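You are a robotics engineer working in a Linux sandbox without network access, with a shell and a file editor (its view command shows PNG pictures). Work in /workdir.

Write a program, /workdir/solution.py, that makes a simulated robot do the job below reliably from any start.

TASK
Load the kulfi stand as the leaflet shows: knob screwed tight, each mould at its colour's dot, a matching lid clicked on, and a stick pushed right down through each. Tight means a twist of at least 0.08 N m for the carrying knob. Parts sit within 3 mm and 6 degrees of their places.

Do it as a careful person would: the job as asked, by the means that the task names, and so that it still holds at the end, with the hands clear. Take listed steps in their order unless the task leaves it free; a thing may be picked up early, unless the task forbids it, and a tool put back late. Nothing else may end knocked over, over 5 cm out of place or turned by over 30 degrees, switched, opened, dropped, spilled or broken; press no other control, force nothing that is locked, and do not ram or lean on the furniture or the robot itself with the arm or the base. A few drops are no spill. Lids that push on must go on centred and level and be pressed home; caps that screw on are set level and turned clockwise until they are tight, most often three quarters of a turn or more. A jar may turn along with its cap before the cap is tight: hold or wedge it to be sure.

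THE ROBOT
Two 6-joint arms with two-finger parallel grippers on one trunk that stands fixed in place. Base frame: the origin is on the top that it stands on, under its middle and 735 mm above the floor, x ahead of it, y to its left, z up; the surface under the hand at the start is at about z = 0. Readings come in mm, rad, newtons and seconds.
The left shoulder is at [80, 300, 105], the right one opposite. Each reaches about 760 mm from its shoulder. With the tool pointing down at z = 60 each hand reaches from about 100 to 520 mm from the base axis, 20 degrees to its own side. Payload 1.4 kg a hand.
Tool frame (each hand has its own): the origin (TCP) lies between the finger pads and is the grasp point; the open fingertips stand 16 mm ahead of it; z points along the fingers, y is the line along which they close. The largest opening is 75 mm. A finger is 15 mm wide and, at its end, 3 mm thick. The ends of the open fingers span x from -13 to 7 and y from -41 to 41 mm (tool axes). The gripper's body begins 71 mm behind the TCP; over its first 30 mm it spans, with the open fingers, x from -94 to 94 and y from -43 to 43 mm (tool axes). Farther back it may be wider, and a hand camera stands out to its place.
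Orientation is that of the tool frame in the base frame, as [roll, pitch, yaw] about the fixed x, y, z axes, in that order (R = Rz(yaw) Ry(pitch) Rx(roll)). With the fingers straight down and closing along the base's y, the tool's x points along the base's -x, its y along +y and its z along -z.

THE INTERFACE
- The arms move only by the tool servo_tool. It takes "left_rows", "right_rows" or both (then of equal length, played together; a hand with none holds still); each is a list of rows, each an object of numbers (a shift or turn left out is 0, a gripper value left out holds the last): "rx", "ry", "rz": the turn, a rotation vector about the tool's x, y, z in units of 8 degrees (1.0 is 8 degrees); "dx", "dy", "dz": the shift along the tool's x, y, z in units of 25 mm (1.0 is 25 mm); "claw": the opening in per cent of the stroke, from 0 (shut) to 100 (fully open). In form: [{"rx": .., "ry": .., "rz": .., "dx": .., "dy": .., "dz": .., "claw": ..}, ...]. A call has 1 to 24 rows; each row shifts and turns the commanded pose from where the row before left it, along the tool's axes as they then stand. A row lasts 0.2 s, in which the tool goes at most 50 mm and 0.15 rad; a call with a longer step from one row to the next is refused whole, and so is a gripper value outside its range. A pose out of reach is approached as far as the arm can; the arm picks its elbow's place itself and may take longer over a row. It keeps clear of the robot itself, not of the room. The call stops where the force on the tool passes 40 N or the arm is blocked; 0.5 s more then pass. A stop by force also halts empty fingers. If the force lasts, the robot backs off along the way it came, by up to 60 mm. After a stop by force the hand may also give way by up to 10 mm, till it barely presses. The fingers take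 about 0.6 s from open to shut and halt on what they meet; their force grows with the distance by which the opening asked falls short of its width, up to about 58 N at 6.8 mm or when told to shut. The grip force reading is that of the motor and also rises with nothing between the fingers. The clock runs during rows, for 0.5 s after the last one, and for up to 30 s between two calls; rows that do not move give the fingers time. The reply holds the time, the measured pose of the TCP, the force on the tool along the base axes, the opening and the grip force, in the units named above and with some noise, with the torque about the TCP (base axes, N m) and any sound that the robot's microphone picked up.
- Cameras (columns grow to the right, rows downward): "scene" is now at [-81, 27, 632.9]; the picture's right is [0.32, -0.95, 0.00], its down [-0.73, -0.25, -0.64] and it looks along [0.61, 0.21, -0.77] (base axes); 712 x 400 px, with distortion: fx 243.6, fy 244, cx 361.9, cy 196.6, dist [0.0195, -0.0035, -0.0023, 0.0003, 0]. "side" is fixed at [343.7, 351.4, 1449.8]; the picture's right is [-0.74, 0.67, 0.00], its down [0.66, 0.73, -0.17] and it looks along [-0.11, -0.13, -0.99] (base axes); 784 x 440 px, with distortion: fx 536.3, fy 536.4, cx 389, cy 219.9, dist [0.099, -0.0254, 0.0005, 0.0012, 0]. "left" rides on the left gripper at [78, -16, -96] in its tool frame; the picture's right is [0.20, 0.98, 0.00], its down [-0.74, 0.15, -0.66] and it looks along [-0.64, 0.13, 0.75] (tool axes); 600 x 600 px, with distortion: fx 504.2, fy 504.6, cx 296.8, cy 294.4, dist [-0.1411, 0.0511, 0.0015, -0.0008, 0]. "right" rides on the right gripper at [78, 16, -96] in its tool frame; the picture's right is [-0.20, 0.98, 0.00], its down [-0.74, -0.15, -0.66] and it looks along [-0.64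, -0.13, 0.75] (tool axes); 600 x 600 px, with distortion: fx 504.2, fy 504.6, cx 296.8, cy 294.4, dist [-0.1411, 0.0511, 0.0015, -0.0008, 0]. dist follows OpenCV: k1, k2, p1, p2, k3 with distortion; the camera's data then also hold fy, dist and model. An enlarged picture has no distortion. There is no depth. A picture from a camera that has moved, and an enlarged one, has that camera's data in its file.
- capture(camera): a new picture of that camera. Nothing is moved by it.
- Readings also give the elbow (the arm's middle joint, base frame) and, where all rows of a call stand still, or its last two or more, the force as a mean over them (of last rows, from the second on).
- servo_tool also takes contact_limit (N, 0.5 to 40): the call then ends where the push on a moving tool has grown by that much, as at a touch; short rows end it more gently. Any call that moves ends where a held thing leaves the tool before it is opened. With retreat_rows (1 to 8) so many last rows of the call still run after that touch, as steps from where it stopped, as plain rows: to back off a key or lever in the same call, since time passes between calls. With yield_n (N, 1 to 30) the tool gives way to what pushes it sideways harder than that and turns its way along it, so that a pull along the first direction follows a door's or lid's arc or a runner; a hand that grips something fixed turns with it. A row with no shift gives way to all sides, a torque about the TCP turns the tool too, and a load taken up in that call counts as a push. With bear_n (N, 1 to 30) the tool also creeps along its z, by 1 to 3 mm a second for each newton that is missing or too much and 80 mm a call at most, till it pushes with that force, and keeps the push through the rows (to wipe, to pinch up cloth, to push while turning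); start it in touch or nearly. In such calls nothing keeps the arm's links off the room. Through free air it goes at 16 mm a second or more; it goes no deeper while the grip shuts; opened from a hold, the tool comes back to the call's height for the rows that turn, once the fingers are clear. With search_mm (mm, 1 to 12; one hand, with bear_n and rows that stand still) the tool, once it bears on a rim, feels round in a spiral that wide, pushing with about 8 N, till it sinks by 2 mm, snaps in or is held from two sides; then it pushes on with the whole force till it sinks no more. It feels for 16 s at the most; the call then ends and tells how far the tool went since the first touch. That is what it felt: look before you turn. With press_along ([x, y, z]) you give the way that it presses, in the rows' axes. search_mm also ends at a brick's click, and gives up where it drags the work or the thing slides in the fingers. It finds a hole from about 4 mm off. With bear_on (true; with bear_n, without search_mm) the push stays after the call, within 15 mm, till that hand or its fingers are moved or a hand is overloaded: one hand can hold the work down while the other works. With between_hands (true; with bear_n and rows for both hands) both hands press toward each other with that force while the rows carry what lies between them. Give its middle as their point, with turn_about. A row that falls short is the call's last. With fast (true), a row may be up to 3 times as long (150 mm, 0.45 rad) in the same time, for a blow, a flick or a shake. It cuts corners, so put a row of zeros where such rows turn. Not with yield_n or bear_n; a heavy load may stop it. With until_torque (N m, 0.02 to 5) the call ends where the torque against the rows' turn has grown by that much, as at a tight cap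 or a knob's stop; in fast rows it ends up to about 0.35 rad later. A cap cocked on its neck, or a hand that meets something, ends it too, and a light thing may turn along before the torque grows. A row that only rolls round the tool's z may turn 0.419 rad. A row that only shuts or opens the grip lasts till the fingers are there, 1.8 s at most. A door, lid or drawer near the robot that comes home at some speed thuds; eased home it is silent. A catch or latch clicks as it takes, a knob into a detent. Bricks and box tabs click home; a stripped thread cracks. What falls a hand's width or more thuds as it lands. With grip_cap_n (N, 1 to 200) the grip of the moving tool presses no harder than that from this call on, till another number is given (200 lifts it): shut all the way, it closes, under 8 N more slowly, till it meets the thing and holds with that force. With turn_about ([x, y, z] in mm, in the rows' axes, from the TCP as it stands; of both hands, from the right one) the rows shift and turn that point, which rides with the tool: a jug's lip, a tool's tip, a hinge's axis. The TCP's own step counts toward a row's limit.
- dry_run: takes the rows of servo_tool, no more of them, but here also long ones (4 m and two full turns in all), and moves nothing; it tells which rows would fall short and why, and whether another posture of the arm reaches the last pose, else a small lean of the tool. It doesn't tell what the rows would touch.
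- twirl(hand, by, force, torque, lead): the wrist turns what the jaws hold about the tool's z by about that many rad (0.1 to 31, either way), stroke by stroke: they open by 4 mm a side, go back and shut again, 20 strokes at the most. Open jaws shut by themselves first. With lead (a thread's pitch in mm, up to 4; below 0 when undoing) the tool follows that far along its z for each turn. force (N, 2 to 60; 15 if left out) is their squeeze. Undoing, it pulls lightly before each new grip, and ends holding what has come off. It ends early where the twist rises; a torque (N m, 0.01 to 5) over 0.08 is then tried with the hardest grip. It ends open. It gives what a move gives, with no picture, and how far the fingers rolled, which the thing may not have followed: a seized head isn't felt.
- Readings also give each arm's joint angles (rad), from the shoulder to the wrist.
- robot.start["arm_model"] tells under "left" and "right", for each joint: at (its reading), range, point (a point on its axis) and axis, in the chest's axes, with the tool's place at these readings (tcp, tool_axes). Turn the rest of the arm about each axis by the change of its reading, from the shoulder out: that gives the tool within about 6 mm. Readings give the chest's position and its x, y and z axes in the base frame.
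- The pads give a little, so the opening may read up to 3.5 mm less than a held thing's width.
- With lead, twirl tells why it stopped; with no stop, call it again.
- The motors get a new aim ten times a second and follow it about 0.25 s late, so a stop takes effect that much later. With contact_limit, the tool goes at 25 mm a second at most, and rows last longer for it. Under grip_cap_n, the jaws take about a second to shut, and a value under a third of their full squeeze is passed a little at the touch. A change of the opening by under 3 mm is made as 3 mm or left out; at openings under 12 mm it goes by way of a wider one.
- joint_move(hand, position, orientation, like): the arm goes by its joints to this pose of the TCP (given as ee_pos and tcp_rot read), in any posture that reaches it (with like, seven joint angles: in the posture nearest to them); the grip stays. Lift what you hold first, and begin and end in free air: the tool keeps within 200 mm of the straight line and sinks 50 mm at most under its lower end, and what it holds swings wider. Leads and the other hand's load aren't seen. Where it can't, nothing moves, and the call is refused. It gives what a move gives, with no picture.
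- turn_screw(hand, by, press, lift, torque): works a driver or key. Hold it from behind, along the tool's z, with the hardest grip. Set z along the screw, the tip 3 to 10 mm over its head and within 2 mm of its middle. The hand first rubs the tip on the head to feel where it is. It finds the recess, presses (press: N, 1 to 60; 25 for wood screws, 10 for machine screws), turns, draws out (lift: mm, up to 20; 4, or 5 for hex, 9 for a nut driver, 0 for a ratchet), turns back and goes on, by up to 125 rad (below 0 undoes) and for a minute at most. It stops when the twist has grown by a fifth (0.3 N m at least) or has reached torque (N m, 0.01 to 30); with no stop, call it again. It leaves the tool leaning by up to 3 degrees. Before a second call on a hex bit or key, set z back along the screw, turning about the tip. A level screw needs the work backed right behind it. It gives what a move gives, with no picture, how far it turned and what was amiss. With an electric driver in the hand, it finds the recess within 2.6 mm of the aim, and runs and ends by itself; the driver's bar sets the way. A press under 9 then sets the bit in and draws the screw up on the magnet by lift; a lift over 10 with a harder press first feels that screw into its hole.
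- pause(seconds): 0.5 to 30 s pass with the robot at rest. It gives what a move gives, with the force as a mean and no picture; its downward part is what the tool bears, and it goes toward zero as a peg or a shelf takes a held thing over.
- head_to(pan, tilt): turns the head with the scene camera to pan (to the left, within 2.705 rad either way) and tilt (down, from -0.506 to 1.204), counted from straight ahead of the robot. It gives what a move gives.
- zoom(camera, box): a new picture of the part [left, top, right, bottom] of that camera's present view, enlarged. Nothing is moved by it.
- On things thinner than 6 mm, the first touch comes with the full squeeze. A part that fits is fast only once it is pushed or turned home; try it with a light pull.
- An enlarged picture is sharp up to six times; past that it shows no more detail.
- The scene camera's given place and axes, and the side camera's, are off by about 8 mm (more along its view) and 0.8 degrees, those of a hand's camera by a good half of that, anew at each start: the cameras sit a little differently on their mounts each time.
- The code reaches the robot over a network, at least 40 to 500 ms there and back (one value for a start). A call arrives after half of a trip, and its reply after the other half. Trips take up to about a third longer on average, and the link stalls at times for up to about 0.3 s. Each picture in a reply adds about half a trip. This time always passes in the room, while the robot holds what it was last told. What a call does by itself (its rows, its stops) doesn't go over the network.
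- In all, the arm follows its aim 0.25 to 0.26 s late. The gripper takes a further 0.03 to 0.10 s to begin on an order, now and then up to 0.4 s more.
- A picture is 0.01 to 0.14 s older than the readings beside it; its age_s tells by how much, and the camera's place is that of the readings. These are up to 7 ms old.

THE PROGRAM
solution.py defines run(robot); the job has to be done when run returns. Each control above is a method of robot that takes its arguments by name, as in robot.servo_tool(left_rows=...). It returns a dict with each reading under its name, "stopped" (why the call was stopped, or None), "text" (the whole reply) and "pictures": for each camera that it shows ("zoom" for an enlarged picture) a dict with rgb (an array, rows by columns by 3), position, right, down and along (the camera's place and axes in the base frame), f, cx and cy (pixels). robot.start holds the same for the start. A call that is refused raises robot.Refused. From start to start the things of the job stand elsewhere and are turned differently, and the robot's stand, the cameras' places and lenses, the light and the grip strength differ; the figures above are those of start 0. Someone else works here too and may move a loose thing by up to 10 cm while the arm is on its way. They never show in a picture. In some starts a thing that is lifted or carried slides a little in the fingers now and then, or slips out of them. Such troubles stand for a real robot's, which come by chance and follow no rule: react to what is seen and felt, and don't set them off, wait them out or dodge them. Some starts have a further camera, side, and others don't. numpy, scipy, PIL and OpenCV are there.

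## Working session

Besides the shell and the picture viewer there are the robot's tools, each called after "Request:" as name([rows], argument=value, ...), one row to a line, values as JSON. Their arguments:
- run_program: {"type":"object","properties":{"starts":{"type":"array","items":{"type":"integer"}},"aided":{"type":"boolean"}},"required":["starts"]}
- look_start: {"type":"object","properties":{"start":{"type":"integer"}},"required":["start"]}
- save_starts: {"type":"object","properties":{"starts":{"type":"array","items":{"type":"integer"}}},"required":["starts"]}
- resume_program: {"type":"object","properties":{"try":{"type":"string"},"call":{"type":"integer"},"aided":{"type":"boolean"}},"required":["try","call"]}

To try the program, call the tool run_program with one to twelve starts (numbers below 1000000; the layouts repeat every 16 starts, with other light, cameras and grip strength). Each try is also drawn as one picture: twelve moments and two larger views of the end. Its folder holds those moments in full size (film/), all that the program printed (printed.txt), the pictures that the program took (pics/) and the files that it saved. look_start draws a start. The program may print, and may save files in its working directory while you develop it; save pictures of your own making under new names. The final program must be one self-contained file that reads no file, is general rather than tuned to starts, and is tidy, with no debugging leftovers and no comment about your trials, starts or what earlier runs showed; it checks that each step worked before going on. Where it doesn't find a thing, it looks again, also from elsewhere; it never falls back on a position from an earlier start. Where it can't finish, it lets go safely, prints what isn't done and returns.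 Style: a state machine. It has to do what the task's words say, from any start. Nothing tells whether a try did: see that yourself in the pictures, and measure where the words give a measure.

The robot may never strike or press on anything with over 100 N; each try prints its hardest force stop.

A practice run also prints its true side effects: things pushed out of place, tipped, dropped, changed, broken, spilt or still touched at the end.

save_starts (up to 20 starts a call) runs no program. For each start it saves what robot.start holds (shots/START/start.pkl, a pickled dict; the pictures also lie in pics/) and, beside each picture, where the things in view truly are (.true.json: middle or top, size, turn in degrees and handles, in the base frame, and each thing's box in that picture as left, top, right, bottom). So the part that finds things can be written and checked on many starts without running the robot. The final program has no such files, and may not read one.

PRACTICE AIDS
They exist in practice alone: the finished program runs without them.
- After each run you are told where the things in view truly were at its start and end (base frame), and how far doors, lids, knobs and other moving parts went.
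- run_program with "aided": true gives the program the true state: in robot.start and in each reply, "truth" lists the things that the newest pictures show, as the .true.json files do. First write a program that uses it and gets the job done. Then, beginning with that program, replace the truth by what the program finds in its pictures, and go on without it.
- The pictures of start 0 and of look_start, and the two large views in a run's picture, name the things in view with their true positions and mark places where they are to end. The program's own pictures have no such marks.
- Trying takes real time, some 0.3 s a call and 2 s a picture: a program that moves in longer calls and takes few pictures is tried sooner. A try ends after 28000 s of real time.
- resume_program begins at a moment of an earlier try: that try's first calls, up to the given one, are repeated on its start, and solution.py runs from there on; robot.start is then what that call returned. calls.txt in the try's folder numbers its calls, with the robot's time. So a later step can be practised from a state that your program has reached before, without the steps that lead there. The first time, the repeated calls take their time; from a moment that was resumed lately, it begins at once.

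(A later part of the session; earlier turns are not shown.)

```bash
cd /workdir && cat src/c_vis.py
```

```text
# ---------------------------------------------------------------- pictures

def camera_pose(picture):
    axes = np.column_stack([picture["right"], picture["down"], picture["along"]])
    return np.array(picture["position"], float), Rotation.from_matrix(axes).as_matrix()


def sample(image, pixels):
    """The image's values at an array of sub-pixel places; zero outside."""
    flat = np.clip(pixels, -9, 9999).reshape(-1, 2).astype(np.float32)
    grid = np.pad(flat, ((0, -len(flat) % 256 or 256), (0, 0))).reshape(-1, 256, 2)
    values = cv2.remap(image, grid, None, cv2.INTER_LINEAR)
    return values.reshape(grid.size // 2, -1)[:len(flat)].reshape(pixels.shape[:-1] + image.shape[2:])


def edge_field(image, blur):
    """Edge strength over the grain, as a vector at twice the edge normal's angle."""
    image = cv2.GaussianBlur(image, (0, 0), blur)
    gx, gy = cv2.Scharr(image, -1, 1, 0) / 32, cv2.Scharr(image, -1, 0, 1) / 32
    field = np.dstack([(gx * gx - gy * gy).sum(2), (2 * gx * gy).sum(2)])
    size = np.sqrt(np.linalg.norm(field, axis=2, keepdims=True))
    return field / (size + 1e-3) / max(np.median(size), 0.35)


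def doubled(normals):
    x, y = normals[..., 0], normals[..., 1]
    return np.stack([x * x - y * y, 2 * x * y], -1)


FINGER_Z = [-70, -50, -37, -20, 0, 16]
FINGER_BACK, FINGER_FRONT = [-94, -64, -49, -35, -18.5, -5], [12, 11, 10, 8, 6.5, 6]
FINGER_THICK = [35, 33, 23, 10, 5, 3]


def behind_fingers(points, eye, opening):
    """Which points the fingers hide from eye, all in the tool frame."""
    z = np.arange(-70.0, 18, 3)
    share = (z - eye[2]) / np.maximum(points[..., 2:] - eye[2], 1e-6)
    x = eye[0] + share * (points[..., :1] - eye[0])
    y = np.abs(eye[1] + share * (points[..., 1:2] - eye[1])) - opening / 2
    inside = ((x > np.interp(z, FINGER_Z, FINGER_BACK) - 2) & (x < np.interp(z, FINGER_Z, FINGER_FRONT) + 2)
              & ((y > 0) | (z < -69)) & (y < np.interp(z, FINGER_Z, FINGER_THICK) + 2))
    return (inside & (share < 0.97)).any(-1)


class View:
    """An undistorted picture with its camera's pose, its edges and its colours."""

    def __init__(self, picture, eye, frame, hides=None):
        self.rgb = np.ascontiguousarray(picture["rgb"])
        self.focal, self.centre = picture["f"], np.array([picture["cx"], picture["cy"]])
        self.eye, self.frame, self.hides = eye, frame, hides
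        self.tones = np.sqrt(self.rgb.astype(np.float32) * 255)
        self.edges = edge_field(self.tones, 1.0)
        self.coarse = {}
        smooth = cv2.GaussianBlur(self.rgb, (0, 0), 1.0).astype(np.float32) / 255
        self.hue, self.saturation, self.value = cv2.split(cv2.cvtColor(smooth, cv2.COLOR_RGB2HSV))
        self.masks = {}

    def depth(self, points):
        return np.maximum((points - self.eye) @ self.frame[:, 2], 1.0)

    def project(self, points):
        across = (points - self.eye) @ self.frame[:, :2]
        return across / self.depth(points)[..., None] * self.focal + self.centre

    def covers(self, points, border=3):
        pixels = self.project(points)
        size = np.array(self.rgb.shape[1::-1])
        return ((pixels > border) & (pixels < size - 1 - border)).all(-1)

    def shows(self, points):
        """Which points are in the picture and not behind the fingers."""
        seen = self.covers(points)
        return seen if self.hides is None else seen & ~self.hides(points)

    def normals(self, points, tangents):
        along = self.project(points + 0.05 * tangents) - self.project(points)
        return unit(along[..., ::-1] * [1, -1] + 1e-12)

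    def mask(self, colour):
        """How well each pixel has this colour, from 0 to 1."""
        if colour not in self.masks:
            if colour == "black":
                mask = np.clip((0.42 - self.value) / 0.12, 0, 1) * (self.saturation * self.value < 0.09)
            elif colour.endswith("any"):
                mask = np.max([self.mask(colour.replace("any", name)) for name in FLAVOURS], 0)
            else:
                hue, width, palest, darkest = TINTS[colour]
                off = np.abs((self.hue - hue + 180) % 360 - 180)
                mask = (np.clip((width - off) / 6, 0, 1) * (self.value > darkest)
                        * np.clip((self.saturation - palest) / 0.12, 0, 1))
            self.masks[colour] = mask.astype(np.float32)
        return self.masks[colour]

    def paint(self, colour, points):
        return sample(self.mask(colour), self.project(points))

    def rough_edges(self, points, normals, grain):
        """Edge evidence from 0 to 1 for outlines that may be off by about grain mm."""
        level = max(0, int(round(2 * np.log2(grain * self.focal / self.depth(points).mean()))))
        shrink = 2 ** (-level / 2)
        if level not in self.coarse:
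            small = cv2.resize(self.tones, None, fx=shrink, fy=shrink, interpolation=cv2.INTER_AREA)
            field = edge_field(small, 0.8)
            self.coarse[level] = field / (np.linalg.norm(field, axis=2, keepdims=True) + 4)
        field = sample(self.coarse[level], (self.project(points) + 0.5) * shrink - 0.5)
        return (field * doubled(normals)).sum(-1)

    def nearest_edges(self, pixels, normals, reach):
        """For each outline point the offset along its normal to the likeliest edge, and a weight."""
        steps = np.arange(-np.ceil(reach.max()) - 2, np.ceil(reach.max()) + 3)
        field = sample(self.edges, pixels[:, None] + normals[:, None] * steps[:, None])
        strength = (field * doubled(normals)[:, None]).sum(-1)
        before, middle, after = strength[:, :-2], strength[:, 1:-1], strength[:, 2:]
        peak = (middle >= before) & (middle > after) & (middle > 1.5)
        offset = steps[1:-1] + 0.5 * (before - after) / np.minimum(before - 2 * middle + after, -1e-6)
        nearness = np.exp(-0.5 * (offset / reach[:, None]) ** 2) * (np.abs(offset) < 1.5 * reach[:, None])
        merit = np.where(peak, middle / (np.abs(middle) + 6) * nearness, 0)
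        best = np.arange(len(pixels)), merit.argmax(1)
        found = merit[best] > 0
        return np.where(found, offset[best], 0), found * np.clip((middle[best] - 1) / 4, 0, 1)


# ---------------------------------------------------------------- shapes

def circle(radius, height, count, centre=(0, 0, 0)):
    """Points and tangents of a level circle."""
    angles = np.arange(count) * 2 * np.pi / count
    return heading(angles) * radius + UP * height + centre, heading(angles + np.pi / 2)


class Turned:
    """A part that is round about its z axis, given by the corners of its half section.

    rims are the corners that show as edges, sides the slopes that show as silhouettes,
    and skin two circles that have the part's colour.
    """

    spins = (0.0,)

    def __init__(self, name, colour, section, rims, sides, skin):
        self.name, self.colour, self.sides = name, colour, sides
        self.radius, self.height = np.max(section, 0)
        self.middle = UP * self.height / 2
        rings = [circle(r, h, int(np.clip(4 * r, 16, 64))) for r, h in rims]
        points, tangents = (np.vstack(part) for part in zip(*rings))
        self.points = points * self.bulge(points)
        ahead = points + 0.01 * tangents
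        self.tangents = unit(ahead * self.bulge(ahead) - self.points)
        self.skin = np.vstack([circle(r, h, 6)[0] for r, h in skin])
        self.hull = np.vstack([circle(r, h, 4 + int(r / 2))[0] for (r0, h0), (r1, h1) in sides
                               for r, h in np.linspace((r0, h0), (r1, h1), 2 + int((h1 - h0) / 12))])
        solid = np.zeros((int(self.height * 10) + 21, int(self.radius * 10) + 11), np.uint8)
        corners = [(round(r * 10) if r else -9, round(h * 10) + 10) for r, h in section]
        cv2.fillPoly(solid, [np.array(corners, np.int32)], 1)
        self.solid = cv2.erode(solid, np.ones((5, 5), np.uint8))

    def bulge(self, points):
        """The factors by which the real surface lies out from the round one."""
        return 1.0

    def contains(self, points):
        points = points / self.bulge(points)
        row = np.clip(points[..., 2] * 10 + 10.5, 0, self.solid.shape[0] - 1).astype(int)
        column = np.minimum(np.hypot(points[..., 0], points[..., 1]) * 10 + 0.5, self.solid.shape[1] - 1)
        return self.solid[row, column.astype(int)] > 0

    def outline(self, eye):
        """Points and tangents of the rims and silhouettes seen from eye, in the part's frame."""
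        points, tangents = [self.points], [self.tangents]
        for (r0, h0), (r1, h1) in self.sides:
            cosine = (r0 + (r1 - r0) / (h1 - h0) * (eye[2] - h0)) / max(np.hypot(eye[0], eye[1]), 1e-6)
            count = max(4, int((h1 - h0) / 2))
            for sign in (-1, 1) if abs(cosine) < 1 else ():
                out = heading(np.arctan2(eye[1], eye[0]) + sign * np.arccos(cosine))
                start, run = out * r0 + UP * h0, out * (r1 - r0) + UP * (h1 - h0)
                line = start + np.outer((np.arange(count) + 0.5) / count, run)
                points.append(line * self.bulge(line))
                tangents.append(np.tile(unit(run), (count, 1)))
        points, tangents = np.vstack(points), np.vstack(tangents)
        rays = points[:, None] + unit(eye - points)[:, None] * np.geomspace(0.6, 110, 24)[:, None]
        seen = ~self.contains(rays).any(1)
        return points[seen], tangents[seen]


class Lobed(Turned):
    """The knob, whose head has eight lobes."""

    spins = (0.0, 15 * DEG, 30 * DEG)

    def bulge(self, points):
        wave = np.cos(8 * np.arctan2(points[..., 1:2], points[..., :1])) * (points[..., 2:] > 17.5)
        return 1 + wave * [0.049, 0.049, 0]


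class Lines:
    """A shape whose outline is the same from all sides."""

    name = "lines"  #dev
    spins = (0.0,)

    def __init__(self, lines, middle=(0, 0, 0)):
        self.points, self.tangents = (np.vstack(part) for part in zip(*lines))
        self.middle = np.array(middle, float)

    def outline(self, eye):
        return self.points, self.tangents


class Stand(Lines):
    """The stand's deck: six dots and six rings, about the point where the post leaves it."""

    COLOURS = FLAVOURS * 2

    def __init__(self):
        spokes = heading(np.arange(6) * np.pi / 3)
        self.dots, self.rings = spokes * DOT_CIRCLE, spokes * RING_CIRCLE
        circles = [circle(9.45, 0, 36, dot) for dot in self.dots]
        circles += [circle(r, -0.5, 30, ring) for ring in self.rings for r in (19.3, 25.5)]
        super().__init__(circles + [circle(41.8, 0, 36), circle(93.7, -45, 48), circle(1.8, POST_TOP - DECK, 12)])


class Fingers(Lines):
    """The silhouettes of the wide open fingertips, in the tool frame."""

    EDGES = [((-4, 0, 16), (4.8, 0, 16)), ((-6.2, 0, 14.8), (-22, 0, -4.2)), ((6, 3, 13.5), (6, 6.6, -9)),
             ((6, 1.1, 15.7), (6, 2.3, 15.7))]

    def __init__(self):
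        lines = [np.linspace(a, b, 14) + [0, 37.45, 0] for a, b in self.EDGES]
        lines += [line * [1, -1, 1] for line in lines]
        super().__init__([(line, unit(np.gradient(line, axis=0))) for line in lines])


LID = Turned(
    "lid", "any",
    [(4.15, 11), (22, 11), (22, 0), (24.5, 0), (24.5, 13), (9, 13), (9, 18), (6.6, 18), (4.15, 15.5)],
    rims=[(24.5, 0), (24.5, 13), (9, 13), (9, 18), (6.6, 18), (4.15, 15.5)],
    sides=[((24.5, 0), (24.5, 13))], skin=[(14, 12), (21, 7)])
MOULD = Turned(
    "mould", "any",
    [(0, 0), (12.2, 0), (20.8, 74.5), (20.8, 90), (19.6, 90), (19.6, 88), (7.2, 88), (4.4, 85.1),
     (4.4, 10), (0, 10)],
    rims=[(12.2, 0), (20.8, 90), (19.6, 90), (19.5, 88), (7.2, 88), (4.4, 85.1)],
    sides=[((12.2, 0), (20.8, 74.5)), ((20.8, 74.5), (20.8, 90))], skin=[(16, 84), (12, 60)])
KNOB = Lobed(
    "knob", "black",
    [(0, 0), (8, 0), (8, 18), (14.35, 18), (14.35, 31), (11.45, 34), (0, 34)],
    rims=[(8, 0), (14.35, 18), (14.35, 31), (11.45, 34)],
    sides=[((8, 0), (8, 17)), ((14.35, 18), (14.35, 31))], skin=[(9, 25), (4, 10)])
STICK = Turned(
    "stick", "wood",
    [(0, 0), (2.2, 0), (3.5, 2.5), (3.5, 112.5), (2.2, 115), (0, 115)],
    rims=[(2.2, 0), (3.5, 2.5), (2.2, 115)],
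    sides=[((3.5, 2.5), (3.5, 112.5))], skin=[(1, 92), (1, 110)])
STAND = Stand()
FINGERS = Fingers()


@dataclass
class Pose:
    """Where a shape is: its origin, its axes, and how much of its outline the picture bore out."""

    origin: np.ndarray
    frame: np.ndarray
    support: float = 0.0

    @property
    def axis(self):
        return self.frame[:, 2]

    def at(self, height):
        return self.origin + self.axis * height

    def raised(self, height):
        return Pose(self.origin + UP * height, self.frame)

    def world(self, points):
        return points @ self.frame.T + self.origin

    def local(self, points):
        return (points - self.origin) @ self.frame


def carried(hold, tcp, frame):
    """The pose of a part that lies at hold in a tool with this pose."""
    return Pose(tcp + frame @ hold.origin, frame @ hold.frame, hold.support)


def aligned(pose, frame):
    """The same place and axis as pose, with the spin about the axis taken from frame."""
    return Pose(pose.origin, swing(frame[:, 2], pose.axis) @ frame, pose.support)


def upright(origin):
    return Pose(np.array(origin, float), np.eye(3))


def visible_outline(view, shape, pose, hidden):
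    points, tangents = shape.outline(pose.local(view.eye))
    points, tangents = pose.world(points), tangents @ pose.frame.T
    seen = view.shows(points)
    if hidden is not None:
        seen &= ~hidden(points, view.eye)
    return points[seen], tangents[seen]


def fit(views, shape, guess, spread, hidden=None, reaches=(2.5, 1.8, 1.2, 0.8, 0.5, 0.4), start=None):
    """Move a shape from the guess until its outline lies on the edges of the views.

    spread tells how far the guess is trusted: level and upward in mm, the lean and perhaps the yaw in rad.
    hidden(points, eye) tells which points other things cover.
    """
    trust = np.diag(1 / np.array([*spread, 1.0])[[0, 0, 1, 2, 2, 3]] ** 2)
    pose = start or guess
    moved = np.r_[pose.world(shape.middle) - guess.world(shape.middle), np.cross(guess.axis, pose.axis)]
    for reach in reaches:
        pivot, columns = pose.world(shape.middle), []
        for view in views:
            points, tangents = visible_outline(view, shape, pose, hidden)
            if len(points) < 12:
                continue
            pixels, normals = view.project(points), view.normals(points, tangents)
            scale = view.focal / view.depth(points)
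            offsets, weights = view.nearest_edges(pixels, normals, np.maximum(reach * scale, 1.2))
            inward = -(normals * (pixels - view.centre)).sum(1) / view.focal
            slopes = np.column_stack([normals, inward]) @ view.frame.T
            columns.append((np.hstack([slopes, np.cross(points - pivot, slopes)]),
                            offsets / scale, weights, np.maximum(0.3, 1 / scale)))
        if not columns:
            return Pose(guess.origin, guess.frame, 0.0)
        slopes, offsets, weights, tolerance = (np.concatenate(part) for part in zip(*columns))
        step = np.zeros(6)
        for _ in range(4):
            misses = (offsets - slopes @ step) / np.maximum(reach / 2, tolerance / 2)
            weighted = slopes.T * (weights / (1 + misses ** 2) / (2 * tolerance) ** 2)
            step = np.linalg.solve(weighted @ slopes + trust, weighted @ offsets - trust @ moved)
        moved += step
        rotation = turn(step[3:])
        support = np.mean(weights * (np.abs(offsets - slopes @ step) < tolerance))
        pose = Pose(pivot + step[:3] + rotation @ (pose.origin - pivot), rotation @ pose.frame, support)
    return pose


def best_fit(view, shape, guess, spread, hidden=None, enough=0.85):
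    """A fit that starts afresh from places near by while it may have caught neighbouring edges."""
    starts = [Pose(guess.origin, guess.frame @ turn(UP * spin)) for spin in shape.spins]
    best = max((fit([view], shape, start, spread, hidden) for start in starts), key=lambda p: p.support)
    outward = best.world(shape.middle) - view.eye
    for nudge in (view.frame[:, 1] * 1.4, outward * 0.04, view.frame[:, 0] * 1.4):
        for origin in (best.origin + nudge, best.origin - nudge):
            if 0.25 < best.support < enough:
                other = fit([view], shape, guess, spread, hidden, (1.2, 0.8, 0.6, 0.4), Pose(origin, best.frame))
                best = max(best, other, key=lambda p: p.support)
    return best


def grid_around(centre, radius, step):
    line = np.arange(-np.ceil(radius / step), np.ceil(radius / step) + 1) * step
    x, y = (a.ravel() for a in np.meshgrid(line, line))
    return (np.column_stack([x, y, 0 * x]) + centre)[np.hypot(x, y) <= radius + step / 2]


def scan(view, mask, shape, frame, places, hidden):
    """A rough score from 0 to 1 for the shape with these axes and its origin at each place on the mask."""
    scores = np.zeros(len(places))
    skin = shape.skin @ frame.T
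    likely = np.flatnonzero(sample(mask, view.project(places[:, None] + skin[::5])).max(1) > 0.3)
    likely = likely[sample(mask, view.project(places[likely, None] + skin)).mean(1) > 0.4]
    tiles = np.unique((places[likely, :2] - places[:, :2].min(0)) // 40, axis=0, return_inverse=True)[1]
    for tile in np.unique(tiles):
        members = likely[tiles.ravel() == tile]
        middle = Pose(places[members].mean(0), frame)
        points, tangents = visible_outline(view, shape, middle, hidden)
        if len(points) < 30:
            continue
        shifted = points + (places[members] - middle.origin)[:, None]
        evidence = view.rough_edges(shifted, view.normals(points, tangents), 1.2)
        scores[members] = evidence.sum(1) / (len(points) + 20)
    return scores


def find_stand(view, centre, radius):
    """The stand's pose from its coloured dots, or None."""
    places = grid_around(np.array([centre[0], centre[1], DECK]), radius, 4.0)
    best, guess = 0.0, None
    for yaw in np.arange(0, np.pi, 8 * DEG):
        frame = turn(UP * yaw)
        score = np.zeros(len(places))
        for dot, colour in zip(STAND.dots @ frame.T, STAND.COLOURS):
            score += view.paint(colour, places[:, None] + dot + circle(5, 0, 3)[0]).mean(1)
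            score -= view.paint(colour, places[:, None] + dot * [[0.3], [1.6]]).mean(1)
        if score.max() > best:
            best, guess = score.max(), Pose(places[score.argmax()], frame)
    if best < 2.2:
        return None
    pose = fit([view], STAND, guess, (30, 30, 8 * DEG, 8 * DEG), reaches=(5, 4, 3, 2.5, 2, 1.5, 1, 0.7, 0.5, 0.4))
    return pose if pose.support > 0.4 else None
```

```bash
cd /workdir && cat src/e_arm.py src/f_cal.py
```

```text
# ---------------------------------------------------------------- cameras and arms

def enlarge(robot, camera, start, direction, half_angle):
    """An enlarged picture about a direction that is given in the camera's axes."""
    picture = start["pictures"][camera]
    size = np.array(picture["rgb"].shape[1::-1], float)
    half = np.clip(half_angle * picture["f"] / size[1], 1 / 12, 0.5) * size
    middle = direction[:2] / max(direction[2], 1e-3) * picture["f"] + [picture["cx"], picture["cy"]]
    middle = np.clip(middle, half, size - half)
    box = [float(value) for value in (*(middle - half), *(middle + half))]
    return robot.zoom(camera=camera, box=box)["pictures"]["zoom"]


class Head:
    """The scene camera. errors holds the turn and the shift by which it is off its stated pose."""

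    SPREAD = np.r_[np.full(3, 0.8 * DEG), np.full(3, 8.0)]

    def __init__(self, robot):
        self.robot, self.errors = robot, np.zeros(6)
        self.stated = camera_pose(robot.start["pictures"]["scene"])

    @staticmethod
    def camera(stated, errors):
        return stated[0] + errors[3:], stated[1] @ turn(errors[:3])

    def correct(self, errors):
        self.errors = errors

    def look(self, point, size):
        eye, frame = self.camera(self.stated, self.errors)
        direction = (point - eye) @ frame
        picture = enlarge(self.robot, "scene", self.robot.start, direction, size / 2 / direction[2])
        self.stated = camera_pose(picture)
        view = View(picture, *self.camera(self.stated, self.errors))
        view.source = self, self.stated
        return view


def hand_spheres(opening):
    """Centres and radii of spheres that cover the gripper and its camera, in the tool frame."""
    spheres = []
    for z in (14.5, 10, 4, -3, -11, -20, -29, -39, -50, -62):
        back, front, thick = (np.interp(z, FINGER_Z, edge) for edge in (FINGER_BACK, FINGER_FRONT, FINGER_THICK))
        r = min(thick / 2, 9)
        for x in np.linspace(back + r, front - r, 2 + int((front - back) / (6 + 2 * r))):
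            for y in {r, thick - r}:
                spheres += [(x, side * (opening / 2 + y), z, r) for side in (-1, 1)]
    spheres += [(x, y, -82, 13) for x in np.linspace(-84, 0, 6) for y in np.linspace(-35, 35, 5)]
    spheres += [(-46, 0, z, 34) for z in (-115, -140)] + [(-82, 0, -103, 16)]
    spheres += [(x, 0, -123 + 0.16 * x, 14) for x in (0, 20, 40, 60)]
    spheres = np.array(spheres)
    return spheres[:, :3], spheres[:, 3]


class Arm:
    """An arm with its hand camera.

    errors holds the six joints' offsets from their readings, the turn and the shift of the
    camera on its mount, and the shift of the arm's foot. Postures and poses here are the
    true ones, with these applied.
    """

    SPREAD = np.r_[np.array([0.7, 0.7, 1, 2.5, 2, 2, 0.4, 0.4, 0.4]) * DEG, 3, 3, 5, 11, 1.5, 1.5]
    STROKE = 75.0

    def __init__(self, robot, hand, room):
        self.robot, self.hand, self.room = robot, hand, room
        model, chest = robot.start["arm_model"][hand], np.array(robot.start["chest position"])
        self.stated, self.chain = Chain(model, chest), Chain(model, chest)
        eye, frame = camera_pose(robot.start["pictures"][hand])
        tool = Pose(model["tcp"] + chest, Rotation.from_matrix(np.array(model["tool_axes"]).T).as_matrix())
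        self.mount = Pose(tool.local(eye), tool.frame.T @ frame)
        self.errors = np.zeros(15)
        self.other = self.load = self.hold = None
        self.random = np.random.default_rng(0)
        self.read(robot.start)

    # What it is and sees

    def read(self, reply):
        self.reply, self.opening = reply, reply[f"{self.hand}_opening"]
        self.reading = self.chain.angles(reply[f"{self.hand}_joint angles"])
        frame = Rotation.from_euler("xyz", reply[f"{self.hand}_tcp_rot"]).as_matrix()
        finer = self.stated.inverse(np.array(reply[f"{self.hand}_ee_pos"]), frame)
        if np.abs(finer - self.reading).max() < 0.02:
            self.reading = finer
        if self.load:
            self.load.pose = carried(self.hold, *self.pose)

    @property
    def posture(self):
        return self.reading + self.errors[:6]

    @property
    def pose(self):
        return self.chain.forward(self.posture)

    def lens(self, errors):
        return Pose(self.mount.origin + errors[9:12], self.mount.frame @ turn(errors[6:9]))

    def camera(self, reading, errors):
        pose = carried(self.lens(errors), *self.stated.forward(reading + errors[:6]))
        return pose.origin + errors[12:], pose.frame

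    def correct(self, errors):
        self.errors, self.chain.base = errors, self.stated.base + errors[12:]

    def look(self, point, size):
        """A picture from the hand that spans size mm about the point."""
        eye, frame = self.camera(self.reading, self.errors)
        direction = (point - eye) @ frame
        picture = enlarge(self.robot, self.hand, self.robot.start, direction, size / 2 / max(direction[2], 1))
        eye, frame = camera_pose(picture)
        axes = frame @ self.mount.frame.T
        self.reading = self.stated.inverse(eye - axes @ self.mount.origin, axes)
        tool, lens, opening = Pose(*self.pose), self.lens(self.errors).origin, self.opening
        view = View(picture, *self.camera(self.reading, self.errors),
                    hides=lambda points: behind_fingers(tool.local(points), lens, opening))
        view.source = self, self.reading
        return view

    # Where it can go

    def postures(self, tcp, frame):
        """The postures for these poses, and how far each is from a joint's limit.

        Where the wrist cannot bend quite far enough, the tool leans outward a little, and
        the slack is negative by that lean. It is -inf for poses out of reach.
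        """
        q, ease = self.chain.inverse(tcp, frame), 0.0
        outward = np.cross(heading(np.nan_to_num(q[..., 0])), UP)
        for _ in range(2):
            ease = np.clip(ease + np.nan_to_num(q[..., 3] - self.errors[3] - self.chain.high[3] + 0.015), 0, 6 * DEG)
            q = self.chain.inverse(tcp, turn(outward * ease[..., None]) @ frame)
        slack = self.chain.slack(q - self.errors[:6])
        return np.nan_to_num(q), np.where(slack < -0.005, -np.inf, np.where(ease > 0, -ease, slack))

    def bones(self, q):
        """Centres of spheres of 42 mm that cover the wrist and the forearm."""
        joints = self.chain.joints(q)
        forearm = [joints[..., 1:2, :] * share + joints[..., 2:3, :] * (1 - share) for share in (0.25, 0.5)]
        return np.concatenate([joints[..., 2:, :]] + forearm, -2)

    def clearance(self, q, opening, ignore=(), with_load=True, floor=BOARD):
        """The least gap between this arm with its load and anything else, for each posture."""
        centres, radii = hand_spheres(opening)
        centres, radii = np.vstack([centres, self.mount.origin + [7, 0, -9]]), np.r_[radii, 22]
        if self.load:
            ignore = (*ignore, self.load)
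            if with_load:
                hull = self.hold.world(self.load.shape.hull)
                centres, radii = np.vstack([centres, hull]), np.r_[radii, np.ones(len(hull))]
        tcp, frame = self.chain.forward(q)
        hand = tcp[:, None] + centres @ frame.transpose(0, 2, 1)
        bones = self.bones(q)
        points, sizes = np.concatenate([hand, bones], 1), np.r_[radii, np.full(bones.shape[1], 42)]
        free = np.minimum(self.room.distance(points, ignore, 66.0), self.room.fence(points))
        free = np.minimum(free, points[..., 2] - floor + 3)
        for centre in (*self.other.bones(self.other.posture), self.other.pose[0] + 50 * UP):
            free = np.minimum(free, np.linalg.norm(points - centre, axis=-1) - 110)
        shoulder, elbow = self.chain.joints(q)[:, :2].transpose(1, 0, 2)
        for centre in (self.chain.base + 40 * UP, shoulder, (2 * shoulder + elbow) / 3, (shoulder + 2 * elbow) / 3):
            own = np.linalg.norm(hand - centre[..., None, :], axis=-1) - 48
            free[:, :len(radii)] = np.minimum(free[:, :len(radii)], own)
        return (free - sizes).min(1)

    def sight(self, tcp, frame, point, ignore=()):
        """How freely the camera sees the point from each pose, in mm."""
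        eyes = tcp + frame @ self.mount.origin
        rays = point + (eyes - point)[:, None] * np.linspace(0.15, 1, 24)[:, None]
        return np.minimum(self.room.distance(rays, (*ignore, self.load)), self.room.fence(rays)).min(1)

    @staticmethod
    def effort(a, b):
        """Roughly how far the hand moves between two postures, in mm."""
        return np.linalg.norm((a - b) * [330, 330, 330, 200, 200, 110], axis=-1)

    def route(self, goal, opening, margin=10.0):
        """Postures that lead to the goal on straight lines in joint space, clear of everything."""
        start = self.posture
        ends = np.array([start, goal])
        room_at_ends = self.clearance(ends, opening)

        def passable(a, b):
            line = np.linspace(a, b, 3 + int(self.effort(a, b) / 9))
            needed = np.minimum(room_at_ends - 0.7 + self.effort(line[:, None], ends) / 15, margin).min(1)
            return all((self.clearance(line[part], opening) > needed[part]).all()
                       for part in (slice(1, None, 4), slice(None)))

        if passable(start, goal):
            return [goal]
        tcp, frame = self.chain.forward(ends)
        share = self.random.choice([0, 0, 0.25, 0.5, 0.75, 1, 1], (500, 1))
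        between, axes = self.chain.forward(start + share * (goal - start))
        scale = self.random.uniform(0, 1, (500, 1))
        places = between + self.random.normal(0, 70, (500, 3)) * scale ** 2 * [1, 1, 0]
        places[:, 2] += self.random.uniform(10, 150, 500)
        outward = np.cross(unit((places - self.chain.base) * [1, 1, 0]), UP)
        vias, slack = self.postures(places, turn(outward * scale * 25 * DEG) @ axes)
        vias = vias[slack > 0.03]
        vias = vias[self.clearance(vias, opening) > margin]
        vias = vias[np.argsort(self.effort(start, vias) + self.effort(vias, goal))][:140]
        near_start, near_goal = [], []
        for via in vias:
            leaves, arrives = passable(start, via), passable(via, goal)
            if leaves and arrives:
                return [via, goal]
            pairs = [(via, b) for b in near_goal] * leaves + [(a, via) for a in near_start] * arrives
            for a, b in sorted(pairs, key=lambda pair: -min(self.chain.forward(np.array(pair))[0][:, 2]))[:3]:
                if passable(a, b):
                    return [a, b, goal]
            near_start += [via] * leaves
            near_goal += [via] * arrives
        if margin > 5:
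            return self.route(goal, opening, 4.0)
        raise Trouble(f"the {self.hand} arm finds no free way")

    # How it moves

    def rows(self, postures, step, arc=0.12):
        """Rows of at most step mm and arc rad that lead through the postures, gently at both ends."""
        corners = np.vstack([self.posture, postures]) - self.errors[:6]
        line = np.vstack([np.linspace(a, b, 30) for a, b in zip(corners, corners[1:])])
        tcp, frame = self.chain.forward(line)
        lengths = np.maximum(np.linalg.norm(np.diff(tcp, axis=0), axis=1) / step,
                             angle_between(frame[1:], frame[:-1]) / arc)
        along = np.r_[0, np.cumsum(lengths + 1e-9)]
        count = int(np.ceil(along[-1]))
        marks = np.r_[0, np.arange(count) + 0.5, count] if count > 1 else np.array([0, 1])
        line = np.column_stack([np.interp(marks * along[-1] / count, along, joint) for joint in line.T])
        tcp, frame = self.chain.forward(line)
        shifts = np.einsum("ni,nij->nj", np.diff(tcp, axis=0), frame[:-1]) / 25
        turns = Rotation.from_matrix(frame[:-1].transpose(0, 2, 1) @ frame[1:]).as_rotvec() / (8 * DEG)
        return [dict(zip(("dx", "dy", "dz", "rx", "ry", "rz"), map(float, row)))
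                for row in np.hstack([shifts, turns])]

    def servo(self, rows, **options):
        """Play the rows; returns why they were stopped, or None."""
        for first in range(0, len(rows), 24):
            self.read(self.robot.servo_tool(**{f"{self.hand}_rows": rows[first:first + 24]}, **options))
            stopped = self.reply["stopped"]
            self.check_load(wait="left the tool" in (stopped or ""))
            if stopped:
                return stopped
        return None

    def check_load(self, wait):
        """Notice that the fingers have shut on nothing."""
        if self.load and wait:
            self.read(self.robot.pause(seconds=1.5))
        if self.load and self.opening < 0.6 * self.load.shape.radius:
            part, self.load = self.load, None
            part.lose()
            raise Trouble(f"the {part} slipped out of the fingers")

    def travel(self, goal, opening=None):
        """Go to a posture round all obstacles; an empty hand takes the opening on its way."""
        for via in self.route(goal, max(self.opening, opening or 0)):
            rows = self.rows([via], 22 if self.load else 32)
            if opening:
                rows[0]["claw"] = 100 * opening / self.STROKE
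            if self.servo(rows):
                raise Trouble(f"the {self.hand} arm was stopped on its way")

    def slide(self, tcp, frame, step=15.0, arc=0.12, **options):
        """Go straight to a pose; returns why the move was stopped, or None."""
        here, axes = self.pose
        rotation = Rotation.from_matrix(frame @ axes.T).as_rotvec()
        shares = np.linspace(0, 1, 7 + int(np.linalg.norm(rotation) / 0.1))[1:, None]
        line, slack = self.postures(here + shares * (tcp - here), turn(shares * rotation) @ axes)
        if slack.min() == -np.inf:
            raise Trouble(f"the {self.hand} arm cannot reach")
        return self.servo(self.rows(line, step, arc), **options)

    def creep(self, tcp, frame, touch=22):
        """Go slowly to a pose unless something is in the way; returns how far it fell short.

        Friction in the joints can pass for a touch, so a stop counts only when it recurs.
        """
        for attempt in range(4):
            before = self.pose[0]
            stopped = self.slide(tcp, frame, 5.0, contact_limit=touch)
            if not stopped or (attempt and np.linalg.norm(self.pose[0] - before) < 1.5):
                break
        return float(np.linalg.norm(tcp - self.pose[0]))

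    def settle(self, tcp, frame, within=0.7):
        """Go to a pose near by, and correct what the soft joints leave of the way."""
        tip = self.hold.origin if self.load else np.array([0, 0, 12.0])
        goal, slack = self.postures(tcp, frame)
        if slack > -np.inf:
            eased = self.chain.forward(goal)[1]
            tcp, frame = tcp + (frame - eased) @ tip, eased
        for _ in range(7):
            here, axes = self.pose
            off = tcp + frame @ tip - here - axes @ tip
            LOG('settle', off, angle_between(frame, axes) / DEG)  #dev
            if np.hypot(off[0], off[1]) < within and abs(off[2]) < 2 * within and angle_between(frame, axes) < 1.2 * DEG:
                return
            self.nudge(tcp, frame)

    def nudge(self, tcp, frame):
        """One step toward a pose near by; a short step is taken only in part, since it tends to overshoot."""
        here, axes = self.pose
        share = 1.0 if np.linalg.norm(tcp - here) > 3 else 0.8
        rotation = Rotation.from_matrix(frame @ axes.T).as_rotvec()
        if self.slide(here + share * (tcp - here), turn(share * rotation) @ axes, 8.0):
            raise Trouble(f"the {self.hand} arm was stopped")

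    def push(self, direction, force, **options):
        """Press in a direction with this force and ease off again; returns whether something snapped."""
        way = [float(value) for value in direction @ self.pose[1]]
        self.servo([{"dz": 0.0}] * 8, bear_n=force, press_along=way, **options)
        heard = self.reply["text"].partition("heard:")[2]
        self.ease_off(direction)
        return "snap" in heard or "click" in heard

    def ease_off(self, direction):
        """End the push of the soft joints: a stop at a touch brings their aim back to where the tool is."""
        step = dict(zip(("dx", "dy", "dz"), map(float, direction @ self.pose[1] * 1.5 / 25)))
        self.servo([step] * 4, contact_limit=0.5)

    def jaws(self, opening, **options):
        self.servo([{"claw": 100 * min(opening / self.STROKE, 1)}], **options)


# ---------------------------------------------------------------- calibration

class Calibration:
    """Finds the errors of both arms and of the head from sightings of things that stood still."""

    def __init__(self, room, cameras):
        self.room, self.cameras = room, cameras
        self.sightings, self.tips = [], []

    def add_fingers(self, arm):
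        """Note where the hand camera sees its own open fingertips."""
        tool = Pose(*arm.pose)
        view = arm.look(tool.at(8), 100)
        view.hides = None
        pose = best_fit(view, FINGERS, tool, (4, 4, 0.1 * DEG, 0.1 * DEG))
        SHOW(view, [(FINGERS, pose)], f'fingers {tool.local(pose.origin)}', None, tool)  #dev
        if pose.support > 0.75:
            self.tips.append((arm, (pose.origin - view.eye) @ view.frame))

    def add(self, view, landmark, pose):
        """Note a free fit of the stand or of an upright part."""
        if landmark is not STAND and (pose.support < 0.65 or lean(pose.axis) > 6 * DEG):
            return
        point = pose.origin if landmark is STAND else pose.at(landmark.shape.height * 0.9)
        self.sightings.append((*view.source, landmark, (point - view.eye) @ view.frame, view.frame.T @ pose.frame))

    def solve(self, level_spread=20.0):
        """level_spread is how closely the parts are held to the height of the table or a board."""
        parts = list(dict.fromkeys(s[2] for s in self.sightings if s[2] is not STAND))
        spread = np.concatenate([camera.SPREAD for camera in self.cameras])
        bounds = np.cumsum([len(camera.SPREAD) for camera in self.cameras])
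        stand = self.room.stand
        first = np.r_[np.concatenate([camera.errors for camera in self.cameras]) / spread,
                      stand.origin[:2], np.arctan2(stand.frame[1, 0], stand.frame[0, 0]) / DEG,
                      np.ravel([part.pose.origin for part in parts])]
        groups = []
        for camera in self.cameras:
            own = [s for s in self.sightings if s[0] is camera]
            if own:
                states = [s[1] for s in own]
                state = np.array(states) if isinstance(camera, Arm) else tuple(map(np.array, zip(*states)))
                index = np.array([len(parts) if s[2] is STAND else parts.index(s[2]) for s in own])
                groups.append((camera, state, index, np.array([s[3] for s in own]), np.array([s[4] for s in own])))
        heights = np.array([part.shape.height * 0.9 for part in parts] + [0.0])

        def unpack(x):
            errors = dict(zip(self.cameras, np.split(x[:bounds[-1]] * spread, bounds[:-1])))
            x0, y0, yaw = x[bounds[-1]:bounds[-1] + 3]
            feet = np.vstack([x[bounds[-1] + 3:].reshape(-1, 3), [x0, y0, DECK]])
            return errors, feet, turn(UP * yaw * DEG)

        def misses(x):
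            errors, feet, axes = unpack(x)
            levels = feet[:-1, 2]
            terms = [x[:bounds[-1]], (levels - np.where(levels > BOARD / 2, BOARD, 0)) / level_spread]
            for camera, state, index, seen, seen_axes in groups:
                eyes, frames = camera.camera(state, errors[camera])
                off = np.einsum("ni,nij->nj", (feet + heights[:, None] * UP)[index] - eyes, frames) - seen
                reach = np.linalg.norm(seen, axis=1, keepdims=True)
                deep = (off * seen / reach).sum(1, keepdims=True)
                terms += [(off - deep * seen / reach) / (0.2 + 0.001 * reach), deep / (0.2 + 0.005 * reach)]
                whole = index == len(parts)
                if whole.any():
                    twist = Rotation.from_matrix(frames[whole] @ seen_axes[whole] @ axes.T).as_rotvec()
                    terms.append(twist / (0.0008 * DEG * reach[whole]))
            terms += [(arm.lens(errors[arm]).local(np.zeros(3)) - seen) / [0.2, 0.3, 0.7] for arm, seen in self.tips]
            return np.concatenate([term.ravel() for term in terms])

        def robust(x):
            terms = misses(x)
            data = terms[bounds[-1]:]
            return np.r_[terms[:bounds[-1]], data / (1 + (data / 2) ** 2) ** 0.25]

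        solution = least_squares(robust, first, method="lm", max_nfev=40 * len(first))
        errors, feet, axes = unpack(solution.x)
        for camera in self.cameras:
            camera.correct(errors[camera])
        for part, foot in zip(parts, feet):
            part.pose = upright(foot)
        self.room.stand = Pose(feet[-1], axes)
        LOG('calib n', len(self.sightings), 'rms', np.sqrt(np.mean(misses(solution.x)[bounds[-1]:] ** 2)), 'stand', feet[-1], *[np.r_[e[:9] / DEG, e[9:]].round(1) if len(e) > 6 else '' for e in errors.values()], 'levels', feet[:-1, 2].round(1))  #dev
```

```bash
cd /workdir && cat src/g_look.py
```

```text
# ---------------------------------------------------------------- finding things

COUNTS = {KNOB: 1, MOULD: 6, LID: 6, STICK: 6}


def resting_ways(shape, usual):
    """(axes, height of the middle) for the ways in which a part stands, or else may lie."""
    if usual:
        levels = (0, BOARD) if shape is LID else (BOARD,) if shape is STICK else (BOARD, 0)
        return [(np.eye(3), level + shape.height / 2) for level in levels]
    tilt, height, count = {LID: (25, 19, 8), MOULD: (83.5, 22, 24), KNOB: (72, 17, 16), STICK: (90, 10, 48)}[shape]
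    return [(turn(heading(angle) * tilt * DEG), height) for angle in np.arange(count) * 2 * np.pi / count]


class Eyes:
    """Finds, measures and keeps track of the stand and the parts."""

    def __init__(self, robot, room, arms):
        self.robot, self.room, self.arms = robot, room, arms
        self.head = Head(robot)
        self.calibration = Calibration(room, [*arms, self.head])

    def stand_in(self, view, centre, radius):
        """The stand as the view shows it, turned to match what is known of it."""
        pose = find_stand(view, centre, radius)
        if pose and self.room.stand and pose.frame[:, 0] @ self.room.stand.frame[:, 0] < 0:
            pose.frame = pose.frame @ turn(UP * np.pi)
        SHOW(view, [(STAND, pose)], 'stand')  #dev
        return pose

    def register(self, arm, point, size=170):
        """Measure the stand with all that is fitted in it from where the hand is now; returns the view.

        The joints have some play, so only what one picture shows is exactly placed against each other.
        """
        room, view = self.room, arm.look(point, size)
        lines = [visible_outline(view, STAND, room.stand, room.cover(STAND))]
        lines += [visible_outline(view, part.shape, part.pose, room.cover(part)) for part in room.parts if part.done]
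        whole, moved = Lines(lines, point), upright((0, 0, 0))
        for yaw in (0, -4, 4, -8, 8, -12, -16, -20, -25):
            if moved.support < (0.45 if abs(yaw) < 5 else 0.35):
                rotation = turn(UP * yaw * DEG)
                guess = Pose(room.stand.origin - rotation @ room.stand.origin, rotation)
                found = best_fit(view, whole, guess, (2.5, 1.5, 0.05 * DEG, 0.4 * DEG), enough=0.6)
                moved = max(moved, found, key=lambda pose: pose.support)
        SHOW(view, [(whole, moved)], f'register yaw {moved.frame[1, 0] / DEG:.2f}', None, upright((0, 0, 0)))  #dev
        if moved.support < 0.35:
            raise Trouble("the stand is not as it was")
        room.shift_stand(moved)
        return view

    def relocate(self):
        """Look from the head whether the stand has been moved."""
        room = self.room
        view = self.head.look(room.stand.origin, 420)
        pose = self.stand_in(view, room.stand.origin, 130)
        if pose and (gap(pose.origin, room.stand.origin) > 6 or angle_between(pose.frame, room.stand.frame) > 5 * DEG):
            rotation = turn(UP * np.arctan2(*(pose.frame @ room.stand.frame.T)[1::-1, 0]))
            room.shift_stand(Pose((pose.origin - rotation @ room.stand.origin) * [1, 1, 0], rotation))

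    def audit(self, views):
        """Measure the topmost part at each place of the stand, and look for missing parts in their seats."""
        room = self.room
        for ring in range(POST + 1):
            for shape in (KNOB,) if ring == POST else (MOULD, LID, STICK):
                colour = STAND.COLOURS[ring] if shape.colour == "any" else shape.colour
                part = room.in_ring(shape, ring)
                if part is None and self.missing(shape) > 0:
                    self.look_in_seat(views, Part(shape, colour, room.seat(shape, ring), ring))
                elif part and not (shape is MOULD and room.in_ring(LID, ring)):
                    self.reassess(views, part)
                if not (part and part.done):
                    break

    def look_in_seat(self, views, part):
        """Admit a part that has fallen into its place, or part of the way."""
        seat = part.pose
        for rise in range(0, 30 if part.shape is not STICK else 90, 4):
            part.pose = seat.raised(rise)
            found = [pose for view in views if (pose := self.witness(view, part))]
            if len(found) > 1 and (part.shape is not STICK or any(self.shows_end(view, found[0]) for view in views)):
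                part.pose = max(found, key=lambda pose: pose.support)
                return self.admit(part)

    def reassess(self, views, part):
        """Measure a part in the stand; it is lost if the views should show it and don't."""
        spread = (2, 1.5, 1 * DEG) if part.done else (4, 5, 4 * DEG)
        views = [view for view in views if self.in_sight(view, part, 0.6)]
        found = [pose for view in views if (pose := self.measure(view, part, 5, spread))]
        if found:
            fits = [Part(part.shape, part.colour, aligned(pose, part.pose.frame), part.ring) for pose in found]
            best = max(fits, key=lambda fit: (self.room.sits(fit, 1), fit.pose.support))
            LOG('audit', str(part), len(found), self.room.offset(best))  #dev
            if not (part.done and self.room.sits(best, 1.5)):
                part.pose, part.done = best.pose, False
            if self.room.offset(part)[0] > 9:
                part.ring, part.home = None, False
        elif len(views) > 1 and not part.done:
            part.lose()

    def cover(self, shape, pose, *ignore):
        """What hides a part; one that stands as high as the boards may be in a holder."""
        racked = shape in (MOULD, STICK) and abs(pose.origin[2] - BOARD) < 6 and lean(pose.axis) < 10 * DEG
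        return self.room.cover(*ignore, below=HOLDER if racked else -np.inf)

    def measure(self, view, part, radius, spread):
        """The part's pose if the view shows it within radius of where it should be, else None."""
        guess = part.pose
        hidden = self.cover(part.shape, guess, part)
        places = grid_around(guess.origin, radius, 2.0)
        scores = scan(view, view.mask(part.shape.colour), part.shape, guess.frame, places, hidden)
        starts = [guess] + [Pose(places[scores.argmax()], guess.frame)] * bool(scores.max() > 0.1)
        pose = None
        for start in starts:
            if pose is None or (pose.support < 0.85 and gap(start.origin, pose.origin) > 1.5):
                found = best_fit(view, part.shape, start, spread, hidden)
                pose = max(pose or found, found, key=lambda p: p.support)
        good = pose.support > 0.5 and self.colour(view, part.shape, pose) == part.colour
        SHOW(view, [(part.shape, pose)], f'{part} {good}', hidden, guess)  #dev
        return pose if good else None

    def in_sight(self, view, part, share=0.85):
        points = part.pose.world(part.shape.hull)
        points = points[part.pose.local(points)[:, 2] > part.shape.height - 30]
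        return (view.shows(points) & ~self.room.cover(part)(points, view.eye)).mean() > share

    def review(self, view, shapes, radius):
        """Measure the loose parts that the view should show, and return those that it does."""
        seen = []
        for part in self.room.parts:
            if part.shape in shapes and part.ring is None and not part.lost and self.in_sight(view, part):
                pose = self.measure(view, part, radius, self.resting(part, 10))
                part.lost = pose is None
                if pose:
                    part.pose = pose
                    seen.append(part)
        return seen

    @staticmethod
    def resting(part, level):
        """How far a resting part may be from where it is thought to be, for a fit."""
        if part.shape is STICK:
            return level, 1.5, 1.5 * DEG
        return level, level, (1.5 if lean(part.pose.axis) < 7 * DEG else 4) * DEG

    @staticmethod
    def colour(view, shape, pose):
        skin = pose.world(shape.skin)
        skin = skin[view.shows(skin)]
        names = FLAVOURS if shape.colour == "any" else [shape.colour]
        shares = {name: view.paint(name, skin).sum() / max(len(skin), 1) for name in names}
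        best = max(shares, key=shares.get)
        return best if shares[best] > 0.3 else None

    @staticmethod
    def shows_end(view, pose):
        """Whether a stick ends where it should; the edges of other wooden things run on."""
        points, tangents = visible_outline(view, STICK, pose, lambda points, eye: pose.local(points)[:, 2] < 112.6)
        return len(points) > 5 and view.nearest_edges(
            view.project(points), view.normals(points, tangents), np.ones(len(points)))[1].mean() > 0.7

    def missing(self, shape):
        return COUNTS[shape] - sum(not part.lost for part in self.room.all(shape))

    def overview(self):
        """Pictures of the whole table from the head."""
        return [self.head.look(np.array([270.0, y, 40]), 360) for y in (-330, -110, 110, 340)]

    def unexplained(self, view, shape, usual):
        """The pixels that have the full colour of such a part, and that no known part accounts for."""
        mask = view.mask("full any" if shape.colour == "any" else shape.colour).copy()
        if shape is STICK and not usual:
            width = int(12 * view.focal / view.eye[2])
            mask = cv2.morphologyEx(mask, cv2.MORPH_TOPHAT, np.ones((width, width)))
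        for part in self.room.parts:
            hull = part.pose.world(part.shape.hull)
            if not part.lost and part.shape.colour == shape.colour and view.covers(hull).any():
                corners = cv2.convexHull(view.project(hull).clip(-2000, 2000).astype(np.int32))
                cv2.fillConvexPoly(mask, corners, 0)
        return mask

    def leads(self, views, shape, usual):
        """The likeliest poses of unknown parts of a shape, each with the view that shows it best."""
        cells = np.stack(np.meshgrid(np.arange(40, 500, 2.5), np.arange(-520, 620, 2.5), [0.0]), -1).reshape(-1, 3)
        cells, leads = cells[self.room.fence(cells) > -5], []
        masks = [self.unexplained(view, shape, usual) for view in views]
        steep = [np.flatnonzero(view.covers(cells + 25 * UP, -60) & (unit(view.eye - cells)[:, 2] > 0.5)) for view in views]
        for frame, height in resting_ways(shape, usual):
            origin = UP * height - frame @ shape.middle
            places, hidden = cells + origin, self.cover(shape, Pose(origin, frame))
            scores = np.zeros((len(views), len(places)))
            for score, view, mask, shown in zip(scores, views, masks, steep):
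                if len(shown):
                    score[shown] = scan(view, mask, shape, frame, places[shown], hidden)
            total = np.sort(scores, 0)[-3:].clip(0).sum(0) * (scores.max(0) > 0.26)
            for _ in range(16 if usual else 5):
                best = total.argmax()
                if total[best] > 0:
                    leads.append((total[best], Pose(places[best], frame), views[scores[:, best].argmax()]))
                    total[np.linalg.norm(places - places[best], axis=1) < 9 + shape.radius / 2] = 0
        return [lead[1:] for lead in sorted(leads, key=lambda lead: -lead[0])[:40]]

    def witness(self, view, part):
        """The part's pose as the view shows it, if enough of it is in view and near its place."""
        shape, pose = part.shape, part.pose
        shown = visible_outline(view, shape, pose, self.cover(shape, pose))[0]
        if len(shown) < 0.45 * len(shape.outline(pose.local(view.eye))[0]):
            return None
        found = self.measure(view, part, 5, (2, 1.5, 1 * DEG))
        near = found and np.linalg.norm(found.world(shape.middle) - pose.world(shape.middle)) < 8
        return found if near and found.support > (0.75 if shape is STICK else 0.62) else None

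    def discover(self, views, shape, usual, others=(), needed=2):
        """Add unknown parts that are borne out from enough places; returns where others may lie."""
        hints = []
        for guess, view in self.leads(views, shape, usual) if self.missing(shape) > 0 else ():
            if self.missing(shape) <= 0 or self.taken(view, shape, guess):
                continue
            hidden = self.cover(shape, guess)
            spread = (2, 1.5, 1.5 * DEG) if shape is STICK and usual else (8, 6, (2 if usual else 12) * DEG)
            pose = best_fit(view, shape, guess, spread, hidden)
            part = Part(shape, self.colour(view, shape, pose), pose)
            if pose.support < 0.55 or not part.colour or self.taken(view, shape, pose):
                continue
            witnesses = {other: found for other in (*views, *others) if (found := self.witness(other, part))}
            if shape is STICK and not any(self.shows_end(*witness) for witness in witnesses.items()):
                continue
            count = len({tuple(np.round(other.eye / 20)) for other in witnesses})
            SHOW(view, [(shape, pose)], f'discover {part} {count}', hidden, guess)  #dev
            if count >= needed:
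                part.pose = fit(witnesses, shape, pose, spread, hidden, (2.5, 1.8, 1.2, 0.8, 0.6))
                self.admit(part)
            elif count and all(gap(hint, pose.world(shape.middle)) > 25 for hint in hints):
                hints.append(pose.world(shape.middle))
        return hints

    def census(self, views, others=()):
        """Add the missing parts that the views show, however they rest; returns places worth a look."""
        hints = [(shape, hint) for usual in (True, False) for shape in COUNTS
                 for hint in self.discover(views, shape, usual, others)]
        return [place for shape, place in hints if self.missing(shape) > 0] + self.glimpses(views)

    def glimpses(self, views):
        """Places where the views show some of the colour of a missing lid or mould."""
        cells, room = self.room.cells() + 20 * UP, self.room
        if self.missing(LID) <= 0 and self.missing(MOULD) <= 0:
            return []
        seen = sum(cv2.erode(sample(self.unexplained(view, LID, True), view.project(cells)), np.ones((4, 4)))
                   * (unit(view.eye - cells)[..., 2] > 0.5) for view in views)
        seen *= (room.fence(cells) > 15) & (room.distance(cells, room.holders) > 12)
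        count, _, stats, centres = cv2.connectedComponentsWithStats((seen > 0.5).astype(np.uint8))
        largest = sorted(range(1, count), key=lambda i: -stats[i, cv2.CC_STAT_AREA])[:3]
        return [cells[int(centres[i, 1]), int(centres[i, 0])] for i in largest]

    def complete(self):
        return all(self.missing(shape) <= 0 for shape in COUNTS)

    def taken(self, view, shape, pose):
        """Whether known parts fill this place, or cover it in the view."""
        core = np.array([pose.at(shape.height * share) for share in (0.2, 0.5, 0.8)])
        if self.room.distance(core, self.room.holders).min() < min(shape.radius - 1, 8):
            return True
        return self.room.cover()(pose.world(shape.skin), view.eye).mean() > 0.5

    def admit(self, found):
        """Take a newly found part for a lost one of its kind, or add it."""
        alike = [part for part in self.room.all(found.shape) if part.colour == found.colour]
        lost = [part for part in alike if part.lost]
        if lost:
            part = min(lost, key=lambda part: gap(part.pose.origin, found.pose.origin))
            part.pose, part.ring, part.lost, part.done = found.pose, found.ring, False, False
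        elif len(alike) < (2 if found.colour in FLAVOURS else COUNTS[found.shape]):
            self.room.parts.append(found)

    def vantage(self, arm, point, azimuth, tilt=15 * DEG, height=175.0):
        """Bring the hand camera to where it sees the point well, from about this direction."""
        turns, tilts, rays, heights = (a.ravel() for a in np.meshgrid(
            np.arange(-120, 121, 15) * DEG, np.arange(-10, 46, 5) * DEG, np.array([16, 21, 27, 34]) * DEG,
            height + np.array([-70, -35, 0, 20, 45])))
        frames = tool_frame(azimuth + turns, tilts)
        lens, aside = frames @ arm.mount.origin, np.full(len(rays), -arm.mount.origin[1] / 200)
        sights = np.einsum("nij,nj->ni", frames, np.column_stack([-np.sin(rays), aside, np.cos(rays)]))
        tcp = point - lens + sights * ((heights + lens[:, 2] - point[2]) / sights[:, 2])[:, None]
        q, slack = arm.postures(tcp, frames)
        cost = (np.abs(turns) + 2 * np.abs(tilts - tilt) + 2 * np.abs(rays - 21 * DEG)) / DEG + np.abs(heights - height) / 2
        able = np.flatnonzero(slack > 0.06)
        able = able[np.argsort(cost[able])][:600]
        able = able[arm.clearance(q[able], arm.STROKE) > 18] if len(able) else able
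        if not len(able):
            return False
        blind = arm.sight(tcp[able], frames[able], point + 25 * UP, [STAND]) < 3
        arm.travel(q[able[np.argmin(cost[able] + 60 * blind)]], None if arm.load else arm.STROKE)
        return True
```

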